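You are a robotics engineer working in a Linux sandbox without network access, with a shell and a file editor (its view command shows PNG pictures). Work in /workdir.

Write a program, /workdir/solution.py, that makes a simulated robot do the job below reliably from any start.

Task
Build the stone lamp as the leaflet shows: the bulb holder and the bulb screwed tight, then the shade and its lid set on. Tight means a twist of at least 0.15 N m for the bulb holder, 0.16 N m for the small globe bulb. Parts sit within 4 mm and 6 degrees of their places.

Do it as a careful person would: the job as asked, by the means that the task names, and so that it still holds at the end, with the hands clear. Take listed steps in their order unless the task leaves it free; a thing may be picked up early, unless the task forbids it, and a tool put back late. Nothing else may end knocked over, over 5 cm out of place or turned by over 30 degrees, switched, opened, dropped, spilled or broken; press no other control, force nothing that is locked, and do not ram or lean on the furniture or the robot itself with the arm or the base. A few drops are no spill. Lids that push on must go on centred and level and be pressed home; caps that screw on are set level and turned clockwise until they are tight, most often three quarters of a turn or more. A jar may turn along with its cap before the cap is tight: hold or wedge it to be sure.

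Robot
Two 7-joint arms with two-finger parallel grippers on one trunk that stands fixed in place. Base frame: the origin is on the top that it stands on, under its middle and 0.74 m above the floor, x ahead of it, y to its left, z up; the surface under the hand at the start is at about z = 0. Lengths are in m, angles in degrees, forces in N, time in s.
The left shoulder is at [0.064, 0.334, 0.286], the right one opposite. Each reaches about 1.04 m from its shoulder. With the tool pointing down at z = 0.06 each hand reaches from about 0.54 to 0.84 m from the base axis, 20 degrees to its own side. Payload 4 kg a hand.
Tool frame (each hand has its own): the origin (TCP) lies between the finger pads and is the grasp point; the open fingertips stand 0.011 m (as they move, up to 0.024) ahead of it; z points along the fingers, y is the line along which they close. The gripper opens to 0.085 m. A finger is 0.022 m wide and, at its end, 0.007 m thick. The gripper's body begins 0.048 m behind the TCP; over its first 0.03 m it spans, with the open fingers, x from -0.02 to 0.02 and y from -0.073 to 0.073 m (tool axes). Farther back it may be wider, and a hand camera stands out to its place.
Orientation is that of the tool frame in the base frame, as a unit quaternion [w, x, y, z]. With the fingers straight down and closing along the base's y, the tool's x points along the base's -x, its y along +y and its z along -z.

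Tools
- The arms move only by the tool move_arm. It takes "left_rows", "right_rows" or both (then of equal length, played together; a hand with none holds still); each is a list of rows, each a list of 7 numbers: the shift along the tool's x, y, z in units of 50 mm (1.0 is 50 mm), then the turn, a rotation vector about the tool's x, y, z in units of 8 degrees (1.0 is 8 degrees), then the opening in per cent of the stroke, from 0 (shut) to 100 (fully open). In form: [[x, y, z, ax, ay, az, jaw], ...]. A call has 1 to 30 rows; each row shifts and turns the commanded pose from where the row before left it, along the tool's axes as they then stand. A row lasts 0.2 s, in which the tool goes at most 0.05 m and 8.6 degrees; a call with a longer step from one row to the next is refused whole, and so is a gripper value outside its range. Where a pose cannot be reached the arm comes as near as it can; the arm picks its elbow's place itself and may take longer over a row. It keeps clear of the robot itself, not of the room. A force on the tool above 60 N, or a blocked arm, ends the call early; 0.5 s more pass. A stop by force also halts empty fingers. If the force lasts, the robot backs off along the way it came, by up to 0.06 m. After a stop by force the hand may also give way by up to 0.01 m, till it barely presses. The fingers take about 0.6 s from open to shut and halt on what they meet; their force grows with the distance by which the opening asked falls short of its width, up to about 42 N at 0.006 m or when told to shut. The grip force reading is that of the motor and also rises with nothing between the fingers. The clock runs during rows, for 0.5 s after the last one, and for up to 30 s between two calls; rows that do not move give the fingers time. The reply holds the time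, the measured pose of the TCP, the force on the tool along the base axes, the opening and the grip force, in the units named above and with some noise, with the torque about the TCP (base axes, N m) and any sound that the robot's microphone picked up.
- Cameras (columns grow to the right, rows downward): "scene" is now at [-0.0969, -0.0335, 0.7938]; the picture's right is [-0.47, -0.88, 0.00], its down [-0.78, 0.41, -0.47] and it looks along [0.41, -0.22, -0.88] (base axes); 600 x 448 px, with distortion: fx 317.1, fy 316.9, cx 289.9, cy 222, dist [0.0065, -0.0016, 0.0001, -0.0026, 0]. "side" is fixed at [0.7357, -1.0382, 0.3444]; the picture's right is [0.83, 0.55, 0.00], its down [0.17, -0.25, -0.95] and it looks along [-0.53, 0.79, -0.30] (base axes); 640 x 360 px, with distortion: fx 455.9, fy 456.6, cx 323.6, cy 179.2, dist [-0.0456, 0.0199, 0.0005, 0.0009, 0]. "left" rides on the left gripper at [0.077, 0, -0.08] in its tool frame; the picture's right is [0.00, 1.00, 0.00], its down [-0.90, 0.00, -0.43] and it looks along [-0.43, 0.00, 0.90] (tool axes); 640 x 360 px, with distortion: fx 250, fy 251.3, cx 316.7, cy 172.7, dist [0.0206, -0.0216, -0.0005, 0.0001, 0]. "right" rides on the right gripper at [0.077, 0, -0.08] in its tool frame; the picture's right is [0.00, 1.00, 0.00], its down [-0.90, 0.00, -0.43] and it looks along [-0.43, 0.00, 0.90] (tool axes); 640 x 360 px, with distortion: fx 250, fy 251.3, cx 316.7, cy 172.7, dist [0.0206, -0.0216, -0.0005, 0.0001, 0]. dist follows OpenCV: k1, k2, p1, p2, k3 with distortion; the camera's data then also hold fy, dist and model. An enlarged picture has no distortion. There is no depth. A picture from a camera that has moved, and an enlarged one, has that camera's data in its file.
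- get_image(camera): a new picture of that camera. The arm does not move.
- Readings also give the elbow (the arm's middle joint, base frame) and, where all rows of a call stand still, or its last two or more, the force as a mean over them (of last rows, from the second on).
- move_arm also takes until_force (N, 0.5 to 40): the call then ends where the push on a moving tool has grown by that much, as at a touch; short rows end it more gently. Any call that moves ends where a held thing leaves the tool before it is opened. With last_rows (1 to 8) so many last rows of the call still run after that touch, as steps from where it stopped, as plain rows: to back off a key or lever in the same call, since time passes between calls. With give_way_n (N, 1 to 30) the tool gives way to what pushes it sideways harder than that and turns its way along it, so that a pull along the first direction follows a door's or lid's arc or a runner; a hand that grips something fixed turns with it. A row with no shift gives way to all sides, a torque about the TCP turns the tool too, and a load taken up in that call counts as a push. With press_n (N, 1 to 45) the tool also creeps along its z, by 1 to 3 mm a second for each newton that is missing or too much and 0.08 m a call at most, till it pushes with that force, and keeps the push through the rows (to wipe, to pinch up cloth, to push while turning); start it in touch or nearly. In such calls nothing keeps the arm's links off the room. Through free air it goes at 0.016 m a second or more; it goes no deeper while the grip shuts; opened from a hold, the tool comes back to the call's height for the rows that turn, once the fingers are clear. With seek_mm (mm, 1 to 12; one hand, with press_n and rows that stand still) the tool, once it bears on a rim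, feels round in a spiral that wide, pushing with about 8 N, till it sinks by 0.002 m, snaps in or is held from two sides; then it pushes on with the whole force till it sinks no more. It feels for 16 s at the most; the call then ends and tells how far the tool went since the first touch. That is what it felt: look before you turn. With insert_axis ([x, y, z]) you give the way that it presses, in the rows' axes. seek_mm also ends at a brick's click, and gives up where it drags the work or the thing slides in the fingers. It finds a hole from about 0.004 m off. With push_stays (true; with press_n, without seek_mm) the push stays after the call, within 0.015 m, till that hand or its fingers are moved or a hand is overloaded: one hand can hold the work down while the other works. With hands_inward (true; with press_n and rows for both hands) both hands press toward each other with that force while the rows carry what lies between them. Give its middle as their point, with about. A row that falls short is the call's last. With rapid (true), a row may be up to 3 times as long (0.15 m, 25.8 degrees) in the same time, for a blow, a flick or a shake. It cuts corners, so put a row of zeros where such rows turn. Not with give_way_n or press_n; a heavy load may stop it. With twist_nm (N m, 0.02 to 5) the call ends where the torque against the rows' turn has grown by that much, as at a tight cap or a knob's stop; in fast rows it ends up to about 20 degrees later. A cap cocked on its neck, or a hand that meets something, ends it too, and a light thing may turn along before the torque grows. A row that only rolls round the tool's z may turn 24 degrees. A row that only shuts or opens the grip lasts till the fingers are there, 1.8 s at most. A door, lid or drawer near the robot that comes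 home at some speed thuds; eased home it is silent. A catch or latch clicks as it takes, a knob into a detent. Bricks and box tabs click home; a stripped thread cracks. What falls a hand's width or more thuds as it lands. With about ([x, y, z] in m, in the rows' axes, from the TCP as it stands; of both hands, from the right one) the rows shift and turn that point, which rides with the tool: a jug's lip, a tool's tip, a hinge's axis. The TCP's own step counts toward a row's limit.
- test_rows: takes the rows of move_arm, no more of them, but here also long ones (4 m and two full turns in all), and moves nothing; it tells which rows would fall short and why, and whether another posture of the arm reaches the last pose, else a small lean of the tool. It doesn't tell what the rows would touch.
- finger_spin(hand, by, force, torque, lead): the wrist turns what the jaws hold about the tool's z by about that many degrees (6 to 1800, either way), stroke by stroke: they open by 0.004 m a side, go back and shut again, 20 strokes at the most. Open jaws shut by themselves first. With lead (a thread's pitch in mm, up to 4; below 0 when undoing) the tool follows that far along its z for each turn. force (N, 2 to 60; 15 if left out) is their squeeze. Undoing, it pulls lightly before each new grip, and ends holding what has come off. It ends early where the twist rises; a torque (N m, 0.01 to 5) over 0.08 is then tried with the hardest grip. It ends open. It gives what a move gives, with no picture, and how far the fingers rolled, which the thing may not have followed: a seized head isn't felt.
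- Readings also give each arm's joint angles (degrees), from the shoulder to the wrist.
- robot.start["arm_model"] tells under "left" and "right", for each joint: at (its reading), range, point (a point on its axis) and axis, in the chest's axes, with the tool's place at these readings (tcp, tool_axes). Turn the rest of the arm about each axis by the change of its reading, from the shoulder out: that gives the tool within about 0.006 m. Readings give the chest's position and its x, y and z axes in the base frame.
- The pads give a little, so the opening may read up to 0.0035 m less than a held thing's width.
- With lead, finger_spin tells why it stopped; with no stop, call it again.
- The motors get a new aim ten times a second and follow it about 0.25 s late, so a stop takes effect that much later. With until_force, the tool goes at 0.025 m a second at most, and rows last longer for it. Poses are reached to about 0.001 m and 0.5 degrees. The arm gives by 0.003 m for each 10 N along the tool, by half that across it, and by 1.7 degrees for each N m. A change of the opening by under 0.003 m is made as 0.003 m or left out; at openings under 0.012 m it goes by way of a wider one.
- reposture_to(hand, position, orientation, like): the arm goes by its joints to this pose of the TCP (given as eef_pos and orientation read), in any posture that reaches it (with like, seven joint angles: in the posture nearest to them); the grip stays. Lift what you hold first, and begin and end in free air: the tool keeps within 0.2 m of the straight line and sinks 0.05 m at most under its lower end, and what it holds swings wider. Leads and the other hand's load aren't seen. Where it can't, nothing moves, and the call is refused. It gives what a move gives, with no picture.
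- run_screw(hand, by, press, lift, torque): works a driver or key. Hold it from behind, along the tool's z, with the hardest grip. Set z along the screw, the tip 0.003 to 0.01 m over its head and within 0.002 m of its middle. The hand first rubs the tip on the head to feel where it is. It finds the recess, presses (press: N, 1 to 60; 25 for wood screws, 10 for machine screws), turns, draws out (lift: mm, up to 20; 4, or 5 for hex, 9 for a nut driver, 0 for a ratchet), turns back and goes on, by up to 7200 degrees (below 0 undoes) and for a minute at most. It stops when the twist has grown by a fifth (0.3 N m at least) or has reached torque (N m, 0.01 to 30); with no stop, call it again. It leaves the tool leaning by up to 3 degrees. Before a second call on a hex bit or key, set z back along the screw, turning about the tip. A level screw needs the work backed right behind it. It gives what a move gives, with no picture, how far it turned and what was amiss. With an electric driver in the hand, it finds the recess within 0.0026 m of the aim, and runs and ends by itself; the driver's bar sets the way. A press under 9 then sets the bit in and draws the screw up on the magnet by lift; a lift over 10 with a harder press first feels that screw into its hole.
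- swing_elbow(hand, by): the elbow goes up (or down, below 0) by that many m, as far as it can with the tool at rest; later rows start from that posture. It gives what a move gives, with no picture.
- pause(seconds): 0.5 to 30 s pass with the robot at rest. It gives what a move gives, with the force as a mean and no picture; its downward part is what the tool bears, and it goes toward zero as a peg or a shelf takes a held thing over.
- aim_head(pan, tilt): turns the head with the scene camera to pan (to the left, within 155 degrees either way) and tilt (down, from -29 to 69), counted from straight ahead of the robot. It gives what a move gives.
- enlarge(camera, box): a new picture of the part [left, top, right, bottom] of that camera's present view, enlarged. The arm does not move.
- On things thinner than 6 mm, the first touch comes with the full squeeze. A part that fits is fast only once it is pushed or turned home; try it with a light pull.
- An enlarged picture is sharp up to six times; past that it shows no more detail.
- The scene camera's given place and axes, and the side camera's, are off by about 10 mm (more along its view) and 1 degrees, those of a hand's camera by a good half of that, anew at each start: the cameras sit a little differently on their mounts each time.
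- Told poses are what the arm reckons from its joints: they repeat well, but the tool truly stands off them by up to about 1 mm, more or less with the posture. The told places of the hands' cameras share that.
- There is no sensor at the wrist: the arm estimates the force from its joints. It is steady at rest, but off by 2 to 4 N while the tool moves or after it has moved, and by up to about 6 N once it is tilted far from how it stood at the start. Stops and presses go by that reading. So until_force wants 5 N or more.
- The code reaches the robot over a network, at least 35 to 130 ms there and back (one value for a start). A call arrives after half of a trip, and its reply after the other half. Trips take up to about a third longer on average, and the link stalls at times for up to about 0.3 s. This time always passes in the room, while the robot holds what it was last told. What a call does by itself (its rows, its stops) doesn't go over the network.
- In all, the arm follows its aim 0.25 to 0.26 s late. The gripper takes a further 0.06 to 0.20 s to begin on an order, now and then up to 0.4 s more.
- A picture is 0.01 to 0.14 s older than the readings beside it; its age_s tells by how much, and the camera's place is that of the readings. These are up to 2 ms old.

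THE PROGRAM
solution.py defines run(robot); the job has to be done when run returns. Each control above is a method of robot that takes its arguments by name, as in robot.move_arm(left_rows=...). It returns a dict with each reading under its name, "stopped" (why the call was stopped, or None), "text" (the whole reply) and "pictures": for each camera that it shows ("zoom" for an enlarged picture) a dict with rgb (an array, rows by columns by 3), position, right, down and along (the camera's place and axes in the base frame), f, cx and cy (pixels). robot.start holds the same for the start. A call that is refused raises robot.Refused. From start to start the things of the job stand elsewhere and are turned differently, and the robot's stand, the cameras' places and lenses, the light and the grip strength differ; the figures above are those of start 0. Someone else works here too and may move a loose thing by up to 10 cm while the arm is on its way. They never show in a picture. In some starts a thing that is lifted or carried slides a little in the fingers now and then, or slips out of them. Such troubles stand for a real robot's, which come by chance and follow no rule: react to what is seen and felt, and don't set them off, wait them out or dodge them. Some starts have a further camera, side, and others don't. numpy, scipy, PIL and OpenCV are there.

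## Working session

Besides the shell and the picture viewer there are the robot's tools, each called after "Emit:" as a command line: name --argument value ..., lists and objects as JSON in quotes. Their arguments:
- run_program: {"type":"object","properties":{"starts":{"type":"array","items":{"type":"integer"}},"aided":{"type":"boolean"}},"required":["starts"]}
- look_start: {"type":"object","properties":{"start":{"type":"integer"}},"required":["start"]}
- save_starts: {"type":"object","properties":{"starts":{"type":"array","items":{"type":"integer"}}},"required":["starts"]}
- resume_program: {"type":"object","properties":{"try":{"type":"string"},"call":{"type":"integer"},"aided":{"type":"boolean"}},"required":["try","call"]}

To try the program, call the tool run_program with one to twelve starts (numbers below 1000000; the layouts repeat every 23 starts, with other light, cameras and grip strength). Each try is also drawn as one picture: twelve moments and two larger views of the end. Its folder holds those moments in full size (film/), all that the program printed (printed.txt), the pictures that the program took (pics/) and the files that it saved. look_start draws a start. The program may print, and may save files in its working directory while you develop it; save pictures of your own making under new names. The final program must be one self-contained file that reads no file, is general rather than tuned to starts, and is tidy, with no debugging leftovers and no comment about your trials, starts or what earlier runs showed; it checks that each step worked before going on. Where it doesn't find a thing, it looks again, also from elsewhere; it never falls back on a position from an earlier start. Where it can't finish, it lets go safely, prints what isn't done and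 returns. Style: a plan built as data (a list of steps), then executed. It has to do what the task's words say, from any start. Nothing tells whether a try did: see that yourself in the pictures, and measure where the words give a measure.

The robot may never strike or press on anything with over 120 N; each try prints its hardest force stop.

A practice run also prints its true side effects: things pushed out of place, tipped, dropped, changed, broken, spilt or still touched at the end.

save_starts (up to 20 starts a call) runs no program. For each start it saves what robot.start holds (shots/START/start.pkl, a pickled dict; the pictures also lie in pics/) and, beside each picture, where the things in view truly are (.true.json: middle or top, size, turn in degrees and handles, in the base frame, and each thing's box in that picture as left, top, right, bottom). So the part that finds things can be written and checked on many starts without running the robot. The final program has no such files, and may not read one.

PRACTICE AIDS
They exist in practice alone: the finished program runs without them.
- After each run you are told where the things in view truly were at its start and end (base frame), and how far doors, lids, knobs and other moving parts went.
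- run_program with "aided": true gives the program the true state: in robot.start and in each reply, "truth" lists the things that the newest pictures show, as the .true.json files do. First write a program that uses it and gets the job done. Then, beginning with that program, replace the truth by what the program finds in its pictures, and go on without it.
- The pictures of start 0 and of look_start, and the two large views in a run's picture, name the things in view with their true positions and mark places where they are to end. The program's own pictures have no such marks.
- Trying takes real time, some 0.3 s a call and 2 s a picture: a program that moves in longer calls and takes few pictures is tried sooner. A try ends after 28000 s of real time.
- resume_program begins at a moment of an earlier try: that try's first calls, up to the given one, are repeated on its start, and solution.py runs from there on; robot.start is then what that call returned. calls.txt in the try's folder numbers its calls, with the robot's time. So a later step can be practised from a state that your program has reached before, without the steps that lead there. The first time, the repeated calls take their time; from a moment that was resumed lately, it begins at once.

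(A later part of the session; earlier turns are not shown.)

```bash
cd /workdir && cat src/g_arm.py src/h_survey.py
```

```text
# ----------------------------------------------------------------------------- an arm

UPPER_ARM, FOREARM, WRIST = 0.4208, 0.3143, 0.3095
JOINT_RANGES = np.array([[-125, 125], [-45, 105], [-1, 1], [14, 141], [-140, 140], [12, 112], [-166, 166]], float)
JOINT_WEIGHTS = np.array([1, 1, 0, 1, 0.6, 0.6, 0.25])
TRAVEL_ROOM = 0.025


class Arm:
    """Readings, kinematics and motions of one arm. Joint angles are kept with the signs that
    make both arms alike; planning leaves the third joint at zero, with the elbow up."""

    def __init__(self, robot, readings, room, name):
        self.robot, self.readings, self.room, self.name = robot, readings, room, name
        self.side = 1 if name == "left" else -1
        self.signs = np.array([-self.side, 1, self.side, 1, self.side, 1, self.side])
        self.shoulder = np.array(readings["chest position"]) + [0.06, 0.33 * self.side, 0]
        self.other, self.held, self.jaws = None, None, STROKE
        self.mount, self.grey = Pose(np.zeros(3)), np.full(3, 100.0)

    def read(self, key):
        return np.array(self.readings[f"{self.name}_{key}"], float)

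    @property
    def pose(self):
        return Pose(self.read("eef_pos"), Rotation.from_quat(np.roll(self.read("orientation"), -1)).as_matrix())

    @property
    def opening(self):
        return float(self.read("opening"))

    def call(self, control, **arguments):
        reply = getattr(self.robot, control)(**arguments)
        self.readings.update({key: value for key, value in reply.items() if key != "pictures"})
        return reply

    # kinematics

    def links(self, q):
        """Elbow, wrist and tool pose for these joint angles."""
        upper = rot_z(q[0]) @ rot_y(q[1])
        lower = upper @ rot_z(q[2]) @ rot_y(q[3])
        R = lower @ rot_z(q[4]) @ rot_y(q[5]) @ rot_z(q[6] + 180)
        elbow = self.shoulder + UPPER_ARM * upper[:, 2]
        wrist = elbow + FOREARM * lower[:, 2]
        return elbow, wrist, Pose(wrist + WRIST * R[:, 2], R)

    def solve(self, pose):
        """Joint angles for a tool pose; they may lie out of range."""
        w = pose.p - WRIST * pose.axis - self.shoulder
        far = np.linalg.norm(w)
        bend = np.arccos(np.clip((far ** 2 - UPPER_ARM ** 2 - FOREARM ** 2) / (2 * UPPER_ARM * FOREARM), -1, 1))
        lift = np.arccos(w[2] / far) - np.arctan2(FOREARM * np.sin(bend), UPPER_ARM + FOREARM * np.cos(bend))
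        swing = np.arctan2(w[1], w[0])
        m = (rot_z(np.degrees(swing)) @ rot_y(np.degrees(lift + bend))).T @ pose.R
        hand = np.arctan2(m[1, 2], m[0, 2]), np.arccos(np.clip(m[2, 2], -1, 1)), np.arctan2(-m[2, 1], m[2, 0])
        return np.degrees([swing, lift, 0, bend, *hand])

    def slack(self, pose):
        """By how many degrees the tightest joint stays within its range at this pose."""
        q = self.solve(pose)
        return float(np.delete(np.minimum(q - JOINT_RANGES[:, 0], JOINT_RANGES[:, 1] - q), 2).min())

    def joints(self):
        q, true = self.solve(self.pose), self.signs * self.read("joint angles")
        q[6] += 360 * np.round((true[6] - q[6]) / 360)
        return q

    def posts(self, parked=False):
        """The arm as thick rods, for the other one to keep clear of."""
        elbow, wrist, tool = self.links(self.solve(self.berth()) if parked else self.signs * self.read("joint angles"))
        return [(self.shoulder, elbow, 0.065), (elbow, wrist, 0.06), (wrist, tool.p - 0.1 * tool.axis, 0.06),
                (tool.outward(np.array([0.03, 0, -0.13])), tool.p - 0.05 * tool.axis, 0.085)]

    # keeping clear

    def balls(self):
        """The hand, roughly, and what it holds."""
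        balls = [BODY[::3], BODY[-15:], finger_balls(round(self.opening, 3))[::3]]
        if self.held is not None:
            balls.append(with_radius(self.held.pose.outward(self.held.shape.skin[::2])))
        return np.vstack(balls)

    def gaps(self, poses, balls, things, parked=False):
        """For each ball of the arm at these poses: its gap to the ground, and to anything else."""
        spots = []
        for pose in poses:
            elbow, wrist, _ = self.links(self.solve(pose))
            spots += [np.column_stack([pose.outward(balls[:, :3]), balls[:, 3]]),
                      with_radius(np.linspace(elbow, wrist, 6), 0.05)]
        points, radii = np.vstack(spots)[:, :3], np.vstack(spots)[:, 3]
        rest = np.minimum(self.room.fixture_distance(points, self.other.posts(parked)),
                          self.room.thing_distance(points, things))
        return self.room.ground_distance(points) - radii, rest - radii

    def clearance(self, poses, balls):
        return float(np.min(self.gaps(poses, balls, self.room.things())))

    def sweep(self, stops):
        """Poses, one row apart, along straight lines between these joint angles."""
        path, last = [self.links(stops[0])[2]], None
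        for start, end in zip(stops, stops[1:]):
            for q in np.linspace(start, end, int(np.abs(end - start).sum() / 2) + 2):
                pose = self.links(q)[2]
                far, swing = path[-1].gap(pose)
                if far > 0.04 or swing > 8:
                    path.append(last)
                last = pose
            path.append(last)
        return path

    def detour(self, start, goal, clear):
        """Joint angles on a way round things, found by growing branches from both ends till they meet."""
        def grow(tree, aim):
            branch = min(tree, key=lambda branch: np.linalg.norm((branch[-1] - aim) * JOINT_WEIGHTS))
            steps = np.linspace(branch[-1], aim, int(np.linalg.norm((branch[-1] - aim) * JOINT_WEIGHTS) / 2.5) + 2)[1:]
            reached = list(takewhile(lambda q: clear(self.links(q)[2]), steps))
            tree.append(branch + reached[-1:])
            return len(reached) == len(steps)

        random, trees = np.random.default_rng(0), ([[start]], [[goal]])
        for _ in range(600):
            spot, angles = random.uniform([0.2, -0.6, 0.12], [0.55, 0.6, 0.45]), random.uniform([0, -60], [360, 60])
            aim = Pose(spot, downward(*angles))
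            if self.slack(aim) > 0 and all([grow(tree, self.solve(aim)) for tree in trees]):
                return trees[0][-1] + trees[1][-1][-2::-1]
        return None

    def route(self, goal, searching=True):
        """The lowest way to the goal with room to spare, else the roomiest that will do, else
        a detour if one is searched for, else None."""
        balls, start, here = self.balls(), self.pose, self.joints()
        ends = [(end, 0.7 * self.clearance([end], balls) - 0.001) for end in (start, goal)]

        def lack(path):
            gaps = np.min(self.gaps(path, balls, self.room.things()), axis=0).reshape(len(path), -1).min(axis=1)
            wanted = np.array([min(TRAVEL_ROOM, *(gap + 0.15 * np.linalg.norm(pose.p - end.p) for end, gap in ends))
                               for pose in path])
            return max(0, np.max(wanted - gaps)) if np.all(gaps >= np.minimum(wanted, 0.4 * wanted)) else np.inf

        best, least = None, np.inf
        for height in (0.0, 0.15, 0.21, 0.27, 0.33, 0.39, 0.45):
            tops = [self.solve(end.raised(max(0, height - end.p[2]))) for end in (start, goal)]
            tops[0][6] += 360 * np.round((here[6] - tops[0][6]) / 360)
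            tops = [np.clip(q, JOINT_RANGES[:, 0] - 4, JOINT_RANGES[:, 1] + 4) for q in tops]
            path = self.sweep([here, *tops, self.solve(goal)])
            best, least = min((best, least), (path, lack(path)), key=lambda way: way[1])
            if least == 0:
                break
        if least > 0.008 and searching:
            stops = self.detour(here, self.solve(goal), lambda pose: lack([pose]) < 0.006)
            best = self.sweep(stops) if stops else best
        return best and best[1:-1] + [goal]

    # moving

    def play(self, rows, **options):
        """Runs rows with the jaws as they are; returns why they were stopped, if they were."""
        for first in range(0, len(rows), 30):
            batch = [[*map(float, row), 100 * self.jaws / STROKE] for row in rows[first:first + 30]]
            stopped = self.call("move_arm", **{f"{self.name}_rows": batch}, **options)["stopped"]
            if self.held is not None and self.opening < 1.6 * self.held.shape.band[0]:
                kind, self.held = self.held.kind, None
                raise Trouble(f"the {kind} slipped out of the {self.name} hand")
            if stopped:
                return stopped
        return None

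    def follow(self, *poses, step=0.04, **options):
        """Goes through these poses in straight lines."""
        rows, last = [], self.pose
        for pose in poses:
            start, (far, swing) = last, last.gap(pose)
            count = int(max(far / step, swing / 8.3, 0) + 0.9999)
            for k in range(count):
                following = start.toward(pose, (k + 1) / count)
                move, last = last.inverse() @ following, following
                rows.append([*move.p / 0.05, *Rotation.from_matrix(move.R).as_rotvec(degrees=True) / 8])
        return self.play(rows, **options)

    def is_at(self, pose, distance=0.004, angle=2.0):
        far, swing = self.pose.gap(pose)
        return far < distance and swing < angle

    def settle(self, pose):
        """Goes straight to a near pose, and takes out what error is left."""
        for _ in range(3):
            if self.is_at(pose, 0.0004, 0.4):
                return
            self.follow(pose, step=0.015)
        if not self.is_at(pose, 0.002):
            raise Trouble(f"the {self.name} hand does not reach a pose it needs")

    def head_for(self, goal):
        path = self.route(goal)
        if path is None:
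            raise Trouble(f"there is no clear way for the {self.name} hand")
        self.follow(*path, step=0.045)

    def travel(self, goal):
        for attempt in range(4):
            if attempt == 2:
                self.straighten()
            if not self.is_at(goal):
                self.head_for(goal)
            if self.is_at(goal):
                return
        raise Trouble(f"the {self.name} hand does not get where it should")

    def is_twisted(self):
        """Whether the shoulder has wound itself up, so that it may run into its stops."""
        return np.abs(self.read("joint angles")[[0, 2]]).max() > 115 or abs(self.read("joint angles")[2]) > 90

    def straighten(self):
        """Brings the arm back into its plain posture, high in front of its shoulder."""
        plain = Pose(np.array([0.42, self.shoulder[1], 0.4]), downward(0))
        for like in ({"like": (self.signs * self.solve(plain)).tolist()}, {}):
            self.head_for(plain)
            if self.pose.p[2] > 0.36:
                with suppress(self.robot.Refused):
                    self.call("reposture_to", hand=self.name, position=plain.p.tolist(), orientation=[0, 1, 0, 0], **like)
                    return

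    def set_jaws(self, opening):
        self.jaws = min(opening, STROKE)
        self.play([np.zeros(6)])

    def berth(self):
        """A pose out at the arm's own side, where it leaves the board to the other one."""
        y = self.side * max(0.4, self.side * self.room.board.p[1] + 0.42)
        aside = y - self.shoulder[1]
        ahead = np.sqrt(max(0.3 ** 2 - aside ** 2, 0.1 ** 2))
        return Pose(np.array([self.shoulder[0] + ahead, y, 0.38]), downward(np.degrees(np.arctan2(aside, ahead))))

    def park(self):
        self.travel(self.berth())

    # looking

    def picture(self, box=(0, 0, 640, 360)):
        return self.robot.enlarge(camera=self.name, box=[float(v) for v in box])["pictures"]["zoom"]

    def view(self, box=(0, 0, 640, 360)):
        return View(self.picture(box), self.grey, self.mount, self.pose, self.opening)

    def close_up(self, point, radius):
        """An enlarged view of a ball around the point."""
        lens = self.robot.start["pictures"][self.name]
        x, y, z = (self.pose @ CAMERA @ self.mount).inward(point)
        z = max(z, 0.02)
        half = np.clip(lens["f"] * radius * (x * x + y * y + z * z) ** 0.5 / z ** 2, 32, 180)
        u = np.clip(lens["cx"] + lens["f"] * x / z, half, 640 - half)
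        v = np.clip(lens["cy"] + lens["f"] * y / z, half, 360 - half)
        return self.view((u - half, v - half, u + half, v + half))


# ----------------------------------------------------------------------------- board, leaflet and lamp

def flat_grid(xs, ys, height):
    return np.stack([*np.meshgrid(xs, ys, indexing="ij"), np.full((len(xs), len(ys)), height)], axis=-1)


def greyness(views, points):
    """At these points: 1 where the views show grey or white, -1 where they show wood."""
    seen = np.array([view.shows(points) for view in views])
    grey = np.array([2 * view.sample(view.paint("grey"), points) - 1 for view in views])
    return (seen * grey).sum(axis=0) / np.maximum(seen.sum(axis=0), 1)


def best_place(evidence, inside, around):
    """Where a mask is most unlike the band around it: the cell, and by how much."""
    kernel = inside / inside.sum() - around / around.sum()
    scores = cv2.filter2D(evidence, -1, kernel, borderType=cv2.BORDER_CONSTANT)
    return np.unravel_index(scores.argmax(), scores.shape), float(scores.max())


def find_board(views):
    """The board's pose: a grey rectangle with wood all round it."""
    cell = 0.005
    grid = flat_grid(np.arange(0, 0.8, cell), np.arange(-0.9, 0.9, cell), BOARD_TOP)
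    evidence = np.zeros(grid.shape[:2])
    for view in views:
        warm, seen = tones(view.sample(view.rgb, grid), view.grey)[1], view.shows(grid)
        evidence += seen * np.clip((np.percentile(warm[seen], [15, 85]).mean() - warm) / 0.15, -1, 1) / len(views)
    patch = flat_grid(np.arange(-55, 56) * cell, np.arange(-85, 86) * cell, 0)
    trials = []
    for yaw in range(-24, 25, 3):
        outside = box_distance((patch @ rot_z(yaw))[..., :2], 0, BOARD_HALF - BOARD_TRIM)
        place, score = best_place(evidence, (outside < 0) & (outside > -0.04), (outside > 0.004) & (outside < 0.025))
        trials.append((score, Pose(grid[place] * [1, 1, 0], rot_z(yaw))))
    score, board = max(trials, key=lambda trial: trial[0])
    if score < 0.5:
        raise Trouble("the board is not to be seen")
    return board


def board_grey(view, board):
    """The colour that the lit board has in this camera."""
    grid = board.outward(flat_grid(*(np.linspace(-0.9, 0.9, 60) * half for half in BOARD_HALF), BOARD_TOP))
    colours = view.sample(view.rgb, grid)[view.shows(grid)]
    if len(colours) < 300:
        raise Trouble("too little of the board is in view")
    light, warm, _ = tones(colours, view.grey)
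    plain = np.abs(warm - np.median(warm)) < 0.1
    return np.median(colours[plain & (light >= np.percentile(light[plain], 30))], axis=0)


def align_border(pose, sides, things, views, reaches, turning):
    """Slides a grey or white face over the table till its sides (start, end, way out) lie on
    the pictures' edges."""
    spots = [np.linspace(start, end, int(np.linalg.norm(np.subtract(end, start)) / 0.005))[1:-1] for start, end, _ in sides]
    normals = np.repeat([side[2] for side in sides], list(map(len, spots)), axis=0)
    for reach in reaches:
        points, across = pose.outward(np.vstack(spots)), normals @ pose.R.T
        rows, offsets, weights = [np.zeros((0, 3))], [[]], [[]]
        for view in views:
            seen = view.shows(points) & ~hidden_by(things)(view, points)
            if seen.sum() > 8:
                offset, plain, _ = find_edges(view, "grey", points[seen], across[seen], seen[seen], reach)
                rows.append(np.column_stack([across[seen, :2], np.cross(points - pose.p, across)[seen, 2]]))
                offsets.append(offset)
                weights.append(plain)
        firm = np.diag([1, 1, 0.2 if turning else 1e3])
        step = solve(np.vstack(rows), np.concatenate(offsets), np.concatenate(weights), reach, firm, np.zeros(3))
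        pose = Pose(pose.p + [*step[:2], 0], rot_z(np.degrees(step[2])) @ pose.R)
    return pose


def align_fixtures(room, views, reaches, turning=True):
    """Corrects the places of the board and the leaflet."""
    (x, y), z = BOARD_HALF - BOARD_TRIM, BOARD_TOP
    sides = [((s * x, -y, z), (s * x, y, z), (s, 0, 0)) for s in (1, -1)]
    sides += [((-x, s * y, z), (x, s * y, z), (0, s, 0)) for s in (1, -1)]
    room.board = align_border(room.board, sides, room.things(), views, reaches, turning)
    if room.leaflet is not None:
        y, up = LEAFLET_HALF, 0.12 * direction(0, LEAFLET_LEAN)
        sides = [((0, -y, 0), (0, y, 0), (-1, 0, 0))] + [((0, s * y, 0), up + [0, s * y, 0], (0, s, 0)) for s in (1, -1)]
        room.leaflet = align_border(room.leaflet, sides, room.things(), views, reaches, turning)


def find_leaflet(views, board):
    """The middle of the leaflet's foot: a pale slope that rises from the wood behind the board."""
    cell, trials = 0.005, []
    ys = np.arange(-0.7, 0.7, cell)
    width = np.abs(np.arange(-50, 51) * cell)[None] - LEAFLET_HALF
    for x in BOARD_HALF[0] + np.arange(0.01, 0.2, 0.004):
        slope = flat_grid(np.linspace(0.002, 0.011, 4), ys, 0)
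        slope[..., 2] = slope[..., 0] / np.tan(np.radians(LEAFLET_LEAN))
        before = flat_grid(np.array([-0.009, -0.004]), ys, 0)
        pale, wood = (greyness(views, board.outward(g + [x, 0, 0])).mean(axis=0) for g in (slope, before))
        (_, at), score = best_place((pale - np.maximum(wood, -0.5))[None], width < 0, width > 0)
        trials.append((score, board @ Pose(np.array([x, ys[at], 0]))))
    score, foot = max(trials, key=lambda trial: trial[0])
    return foot if score > 0.3 else None


def find_lamp(views, board):
    """The lamp's foot is the one wide round thing on the board."""
    cell = 0.004
    grid = board.outward(flat_grid(*(np.arange(-half, half, cell) for half in BOARD_HALF + 0.03), 0.025))
    brown = sum(view.shows(grid) * view.sample(view.paint("brown"), grid) for view in views) / len(views)
    far = np.linalg.norm(flat_grid(*[np.arange(-22, 23) * cell] * 2, 0), axis=-1)
    place, score = best_place(brown - 0.5 * greyness(views, grid), far < 0.06, (far > 0.07) & (far < 0.085))
    if score < 0.35:
        raise Trouble("the lamp base is not to be seen")
    return Pose(np.append(grid[place][:2], BOARD_TOP))


def match_pads(view, reach):
    """Pairs the borders of the pads' pale flanks with the picture's edges, as match does."""
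    x, (inner, outer), (near, far) = PAD_FLANK
    inner, outer, near, far = np.add([inner, outer, near, far], np.repeat([view.opening / 2, fingertip(view.opening)], 2))
    corners = np.array([[x, inner, near], [x, inner, far], [x, outer, far], [x, outer, near]])
    sides = np.roll(corners, -1, axis=0) - corners
    points = np.vstack([corners + share * sides for share in np.linspace(0.2, 0.8, 12)])
    points, along = (np.vstack([v, v * [1, -1, 1]]) for v in (points, np.tile(sides, (12, 1))))
    points, along = view.tool.outward(points), along @ view.tool.R.T
    across = unit(np.cross(points - view.camera.p, along))
    offsets, plain, _ = find_edges(view, "grey", points, across, np.zeros(len(points), bool), reach)
    return points, across, offsets, plain


def mount_rows(view, points, across):
    """How far edges move across their lines as the camera shifts and turns on its mount."""
    return np.hstack([-across @ view.camera.R, np.cross(across, points - view.camera.p) @ view.camera.R])


def align_lamp(room, views, reaches, in_hand=(), above=0.0, arm=None, pads=None):
    """Puts the lamp's lines above some height on the pictures' edges and tells how well they fit.
    Given the arm, and perhaps a view of its pads, it also works out how its camera truly sits."""
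    before = room.lamp.p[:2]
    for reach in reaches:
        pieces, rows, offsets, weights = room.lamp_pieces(), [], [], []
        for view, piece in product(views, pieces):
            if piece[0] is FOOT and reach < 0.002 or piece[1].p[2] + piece[0].height < above:
                continue
            others = [other for other in pieces if other is not piece] + room.things()[len(pieces):] + list(in_hand)
            points, across, offset, weight, *_ = match(*piece, view, reach, 0.002, hidden_by(others))
            high = points[:, 2] > above
            rows.append(np.hstack([across[:, :2], mount_rows(view, points, across)])[high])
            offsets.append(offset[high])
            weights.append(weight[high])
        if pads is not None:
            pads.mount = arm.mount
            points, across, offset, weight = match_pads(pads, reach)
            rows.append(np.hstack([0 * across[:, :2], mount_rows(pads, points, across)]))
            offsets.append(offset)
            weights.append(10 * weight)
        rows, offsets, weights = np.vstack(rows), np.concatenate(offsets), np.concatenate(weights)
        firm, off = np.diag([0.7] * 2 + [1e4] * 6), np.zeros(8)
        if above:
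            off[:2] = room.lamp.p[:2] - before
        if arm is not None:
            firm = np.diag([0.1, 0.1, 0.4, 0.4, 0.1, 0.2, 0.2, 0.2])
            off[2:] = *arm.mount.p, *Rotation.from_matrix(arm.mount.R).as_rotvec()
        step = solve(rows, offsets, weights, reach, firm, -firm @ off)
        room.lamp = room.lamp.shifted([*step[:2], 0])
        if arm is not None:
            arm.mount = arm.mount @ Pose(step[2:5], turn(step[5:]))
            for view in views:
                view.mount = arm.mount
    return float(np.sum(weights / (1 + (offsets / 0.0006) ** 2)) / max(len(weights), 40))


def viewpoints(arm, target, distance, lean, aside=0.0):
    """Poses in reach from which the hand's camera shows the target, above the fingertips."""
    offset = CAMERA.outward(distance * unit(np.array([np.tan(np.radians(aside)), -0.15, 1])))
    poses = [Pose(target - R @ offset, R) for R in (downward(heading, lean) for heading in range(0, 360, 15))]
    return [pose for pose in poses if arm.slack(pose) > 3]


def go_to_any(arm, poses):
    """Goes to the first of these poses that is well clear, and tells whether there was one."""
    poses = [pose for pose in poses if pose.p[2] > 0.13 and arm.clearance([pose], arm.balls()) > 0.03]
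    for pose, searching in [(pose, False) for pose in poses] + [(pose, True) for pose in poses[:1]]:
        if arm.route(pose, searching):
            arm.travel(pose)
            return True
    return False


def fit_mount(arm, stations, pads):
    """Works out the lamp's place and the camera's mount from views all round the lamp, each
    station with a wide view first; tells how well the worst station fits."""
    room, views = arm.room, sum(stations, [])
    align_lamp(room, [station[0] for station in stations], (0.022, 0.016, 0.012, 0.008, 0.005), arm=arm)
    for view in views:
        view.mount = arm.mount
    align_lamp(room, views, (0.005, 0.003, 0.002, 0.0015), arm=arm)
    align_lamp(room, views, (0.0025, 0.0018, 0.0012, 0.001), arm=arm, pads=pads)
    lamp = room.lamp
    worst = min(align_lamp(room, station, (0.001,)) for station in stations)
    room.lamp = lamp
    return worst


def calibrate(arm):
    """Views the lamp from several sides, to find where it is and how the camera sits; tells
    whether the views agree."""
    room, stations, places = arm.room, [], []
    tour = [(-130, 0.27, 5, 15), (-75, 0.25, -25, -20), (-20, 0.33, -5, 0), (30, 0.25, -25, 20),
            (80, 0.27, 5, -15), (130, 0.25, -20, 0)]
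    for wrist_turn, distance, lean, aside in tour:
        poses = viewpoints(arm, room.on_lamp(0.08).p, distance, lean, aside)
        if go_to_any(arm, sorted(poses, key=lambda pose: abs(arm.solve(pose)[6] - wrist_turn))):
            wide = arm.close_up(room.on_lamp(0.05).p, 0.11)
            align_lamp(room, [wide], (0.024, 0.016, 0.01, 0.006, 0.004, 0.002))
            stations.append([wide, arm.close_up(room.on_lamp(0.03).p, 0.03), arm.close_up(room.on_lamp(0.15).p, 0.025)])
            places.append(room.lamp.p)
            room.lamp = Pose(np.mean(places, axis=0))
    return len(stations) >= 3 and fit_mount(arm, stations, arm.view()) > 0.13
```

```bash
cd /workdir && cat src/i_scan.py src/j_plan.py
```

```text
# ----------------------------------------------------------------------------- the loose parts

def in_sight(arm, view, point):
    """Whether neither the robot nor the leaflet stands between the camera and the point."""
    ray = np.linspace(point + 0.01 * unit(view.camera.p - point), view.camera.p, 40)
    return arm.room.fixture_distance(ray, arm.other.posts() + arm.posts()[:1]).min() > 0


def examine(arm, kind, point):
    """Looks closely at what may be a part of this kind; notes and returns what it is, or None."""
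    room = arm.room
    view = arm.close_up(point, 0.6 * SHAPES[kind].size + 0.008)
    kinds = [k for k in next((group for group in LOOKALIKES if kind in group), [kind]) if k in room.to_build]
    others = [(shape, pose) for shape, pose in room.things() if shape.distance(pose.inward(point)) > 0.007]
    part = identify(kinds, view, view.project(point), room, hidden_by(others))
    if part.score < PLAIN_ENOUGH:
        return None
    room.note(part)
    return part


def forget_gone(arm, view):
    """Strikes out the parts whose places are in plain view and empty."""
    room = arm.room
    for part in list(room.parts):
        skin = part.pose.outward(part.shape.skin[::7])
        seen = view.shows(skin, 0.004) & ~hidden_by(room.things(but=part))(view, skin)
        if seen.all() and in_sight(arm, view, part.middle) and painted(part.shape, part.pose, view) < 0.15:
            room.parts.remove(part)


def unexplained(view, paint, room, grid):
    """The paint at these points, apart from what belongs to known things."""
    known = np.any([silhouette(shape, pose, view) for shape, pose in room.things()], axis=0)
    known = cv2.dilate(known.astype(np.float32), np.ones((5, 5)))
    return view.sample(view.paint(paint) * (1 - known), grid)


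def scan(arm):
    """Brings the list of loose parts up to date with all that the hand's camera shows from here."""
    room, view, cell = arm.room, arm.view(), 0.003
    forget_gone(arm, view)
    grid = room.board.outward(flat_grid(*(np.arange(-half, half, cell) for half in BOARD_HALF + 0.35), 0.02))
    far = np.linalg.norm(flat_grid(*[np.arange(-16, 17) * cell] * 2, 0), axis=-1)
    wanted = [kind for kind in SHAPES if room.missing(kind) > 0]
    seen = view.shows(grid) & (np.linalg.norm(grid - view.camera.p, axis=-1) < 0.7) if wanted else None
    for kind in sorted(wanted, key=lambda kind: -SHAPES[kind].size):
        shape, looks = SHAPES[kind], 0
        unseen = cv2.dilate(1 - seen.astype(np.uint8), (far < 0.7 * shape.radius).astype(np.uint8))
        kernel = np.where(far < shape.radius, 1 / np.sum(far < shape.radius), 0)
        halo = (far > shape.radius + 0.006) & (far < shape.radius + 0.016)
        kernel -= (1 if shape.paint == "white" else 0.3) * halo / halo.sum()
        untried = unseen == 0
        for _ in range(15):
            if room.missing(kind) <= 0 or looks > room.to_build.count(kind) + 2:
                break
            paint = unexplained(view, shape.paint, room, grid) * seen
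            scores = cv2.filter2D(paint, -1, kernel) * untried
            if scores.max() < 0.25:
                break
            point = grid[np.unravel_index(scores.argmax(), scores.shape)]
            untried &= np.linalg.norm(grid - point, axis=-1) > shape.radius + 0.005
            for _ in range(3):
                weights = paint * (np.linalg.norm(grid - point, axis=-1) < 0.55 * shape.size) + 1e-9
                point = np.tensordot(weights, grid) / weights.sum()
            if in_sight(arm, view, point):
                looks += 1
                examine(arm, kind, point)
    return view


# ----------------------------------------------------------------------------- choosing a grip

LEANS = (0, 15, -15, 32, -32, 45, -45, 60, -60, 75, -75, 90, -90)
ROLLS = range(0, 360, 15)
HOVER = 0.06


@dataclass(frozen=True)
class Put:
    """Brings a part down on the lamp. Its underside meets the lamp at the height entry and rests
    at seat, both counted from the lamp's underside. It is best held with this lean between the
    pads. A ring may slide the last bit by itself."""
    kind: str
    entry: float
    seat: float
    lean: float = 0.0
    ring: bool = False

    def __str__(self):
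        return f"put the {self.kind} on"


@dataclass(frozen=True)
class Screw:
    """Turns the topmost part, of this pitch, till it is tight with its underside at seat."""
    kind: str
    pitch: float
    seat: float

    def __str__(self):
        return f"screw the {self.kind} tight"


@dataclass
class Pick:
    arm: Arm
    part: Part
    tool: Pose
    held: Pose
    opening: float
    cost: float

    @property
    def hover(self):
        return self.tool.shifted(-HOVER * self.tool.axis)


def tool_pose(place, roll, held):
    """Where the tool is when the part that it holds like this is at the place."""
    return place @ Pose(np.zeros(3), rot_z(roll)) @ held.inverse()


def hand_balls(*openings):
    return np.vstack([BODY] + [finger_balls(round(min(opening, STROKE), 4)) for opening in openings])


@lru_cache(maxsize=None)
def grips(kind, lean):
    """Where the part's origin may lie in the tool frame when its axis leans so between the
    pads, and a cost that is low for a long and central line of contact; cheapest first."""
    shape, R = SHAPES[kind], downward(0, lean).T
    radius, low, high = shape.band
    tip = fingertip(2 * radius)
    middles = np.array([(x, 0, tip + z) for x in np.arange(-8, 9) * 0.0015 for z in np.arange(-0.026, 0.01, 0.001)])
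    line = middles[:, None] + np.linspace(-0.5, 0.5, 30)[:, None] * (high - low) * R[:, 2]
    on_pad = np.all([(np.abs(shifted[..., 0]) < 0.0095) & (np.abs(shifted[..., 2] - tip + 0.017) < 0.017)
                     for shifted in (line - 0.002 * R[:, 0], line + 0.002 * R[:, 0])], axis=0)
    length = on_pad.mean(axis=1) * (high - low)
    aside = np.abs((line[..., 0] * on_pad).sum(axis=1)) / np.maximum(on_pad.sum(axis=1), 1)
    costs = 0.003 / np.maximum(length, 1e-6) + 30 * aside + 3 * np.abs(middles[:, 2] - tip + 0.008)
    origins, balls = middles - R[:, 2] * (low + high) / 2, hand_balls(2 * radius + 0.006)
    balls = balls[balls[:, 2] > -0.1]
    usable = [k for k in np.argsort(costs) if length[k] > 0.002
              and (shape.distance((balls[:, :3] - origins[k]) @ R) - balls[:, 3]).min() > 0.002]
    return origins[usable], costs[usable]


def release_height(room, step, held):
    """How low the hand can bring a part that it holds like this before it meets the lamp."""
    width = 2 * SHAPES[step.kind].band[0]
    balls = hand_balls(width, width + 0.01)
    points = held.inward(balls[:, :3]) + room.lamp.p
    near = np.hypot(*(points - room.lamp.p)[:, :2].T) < FOOT.radius + balls[:, 3]
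    heights = np.arange(step.seat, room.lamp_top() - room.lamp.p[2] + 0.004, 0.002)
    gaps = room.thing_distance(points[near] + heights[:, None, None] * UP, room.lamp_pieces(), 0.06) - balls[near, 3]
    blocked = np.flatnonzero(gaps.min(axis=1) < 0.0005)
    return heights[blocked[-1]] + 0.002 if len(blocked) else step.seat


def lookout(room, step, roll, held):
    """The pose short of the lamp from which the camera shows both the lamp's top and the part."""
    back = rot_z(roll) @ [-SHAPES[step.kind].radius - 0.02, 0, 0]
    return tool_pose(Pose(np.append(room.lamp.p[:2], room.lamp_top() + 0.022) + back), roll, held)


def strain(arm, poses):
    """A cost for working near the joints' limits; infinite beyond them."""
    slack = min(arm.slack(pose) for pose in poses)
    return np.inf if slack < 1.5 else 0.02 * max(0, 15 - slack)


def plan_entry(arm, step, held, near=None):
    """The cost, roll and release height for bringing the part on; the cost is infinite if it can't be."""
    room, shape = arm.room, SHAPES[step.kind]
    release = release_height(room, step, held)
    thread_hidden = step.kind == "bulb" and held.axis[0] > 0.15
    if thread_hidden or release > (step.entry - shape.height - 0.002 if step.ring else step.seat):
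        return np.inf, 0, release
    options = []
    for roll in ROLLS:
        poses = [lookout(room, step, roll, held)]
        poses += [tool_pose(room.on_lamp(z), roll, held) for z in np.linspace(room.lamp_top(), release, 3)]
        swing = 0 if near is None else abs(arm.solve(poses[0])[6] - near)
        options.append((strain(arm, poses) + 0.0007 * swing, roll, poses))
    balls, loose = hand_balls(2 * shape.radius + 0.01)[::2], room.things()[len(room.lamp_pieces()):]
    for cost, roll, poses in sorted(options, key=lambda option: option[0]):
        if cost == np.inf or np.min(arm.gaps(poses, balls, loose, parked=True)) > 0.012:
            return cost + 15 * (release - step.seat), roll, release
    return np.inf, 0, release


def rough_picks(arms, part, step, shunned):
    """For each way to face the part, the best grip that keeps the fingertips off the ground."""
    shape, room = part.shape, arms[0].room
    width = 2 * shape.band[0]
    tips = np.vstack([middle + half * np.array(list(product((-1, 0, 1), (-1, 1), (1,))))
                      for opening in (width, width + 0.012) for middle, half in zip(*finger_boxes(opening))
                      if middle[2] + half[2] > 0])
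    places = [part.pose, shape.flipped(part.pose)] if shape.flips else [part.pose]
    for place, lean, roll in product(places, LEANS, ROLLS):
        R = place.R @ downward(roll, lean)
        slant = angle_between(R[:, 2], -UP)
        origins, costs = grips(part.kind, lean) if slant < 63 else ((), ())
        if not len(origins):
            continue
        spots = place.p + (tips - origins[:, None]) @ R.T
        free = np.flatnonzero(room.ground_distance(spots).min(axis=1) > 0.0012)
        if not len(free):
            continue
        held = Pose(origins[free[0]], downward(0, lean).T)
        tool = tool_pose(place, roll, held)
        cost = costs[free[0]] + 0.012 * abs(lean - step.lean) + 0.015 * max(0, slant - 33)
        for arm in arms:
            pick = Pick(arm, part, tool, held, width, cost)
            pick.cost += strain(arm, [tool, pick.hover, tool.raised(HOVER)]) + 0.0005 * arm.pose.gap(tool)[1]
            pick.cost += sum(1.0 for old in shunned if old.arm is arm and old.tool.gap(tool)[0] < 0.03
                             and old.tool.gap(tool)[1] < 25)
            if pick.cost < np.inf:
                yield pick


def plan_pick(arms, part, step, shunned):
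    """The best way to take the part, with a view to bringing it on; None if there is none."""
    best, entries, room = None, {}, arms[0].room
    for pick in sorted(rough_picks(arms, part, step, shunned), key=lambda pick: pick.cost):
        if best is not None and pick.cost >= best.cost:
            break
        poses, width = [pick.tool, pick.tool.toward(pick.hover, 0.4), pick.hover, pick.tool.raised(0.025)], pick.opening
        for spare, extra in ((0.014, 0), (0.008, 0.2)):
            ground, rest = pick.arm.gaps(poses, hand_balls(width, width + spare), room.things(but=part), parked=True)
            if ground.min() > 0.0005 and rest.min() > 0.0015:
                break
        else:
            continue
        key = pick.arm.name, *np.round([*pick.held.p / 0.002, pick.held.axis[0] * 50])
        if key not in entries:
            entries[key] = min(plan_entry(pick.arm, step, pick.held)[0], 4)
        pick.opening = width + spare
        pick.cost += extra + 40 * max(0, 0.012 - rest.min()) + entries[key]
        if best is None or pick.cost < best.cost:
            best = pick
    return best


def plan_rests(arm):
    """Tool poses that set the held part down in the open, as near as can be to how it rests."""
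    room, held = arm.room, arm.held
    lean = np.degrees(np.arctan2(held.pose.axis[0], -held.pose.axis[2]))
    stable = (75, -75) if held.kind == "bulb" else (0,)
    slants = sorted(range(-45, 46, 5), key=lambda slant: min(abs(slant - lean - tilt) for tilt in stable))
    spots = room.board.outward(flat_grid(*(np.arange(0.04 - half, half - 0.035, 0.02) for half in BOARD_HALF), BOARD_TOP))
    spots = spots.reshape(-1, 3)
    space = np.minimum(room.thing_distance(spots, room.things()), room.ground_distance(spots + 0.02 * UP) * 10 - 0.1)
    worth = np.minimum(space, held.shape.size / 2 + 0.04) - 0.05 * np.abs(spots[:, 1])
    balls = hand_balls(arm.opening, arm.opening + 0.01)
    for slant, spot, heading in product(slants[:7:2], spots[np.argsort(-worth)[:12]], range(0, 360, 30)):
        tool = Pose(np.zeros(3), downward(heading, slant))
        place = tool @ held.pose
        tool = tool.shifted(spot - [*held.shape.middle(place)[:2], held.shape.lowest(place)])
        tool = tool.raised(max(0.0, BOARD_TOP + 0.001 - tool.outward(finger_balls(0.03)[:, :3])[:, 2].min()))
        if strain(arm, [tool, tool.raised(HOVER)]) < np.inf:
            ground, rest = arm.gaps([tool], balls, room.things())
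            if ground.min() > -0.002 and rest.min() > 0.008:
                yield tool
```

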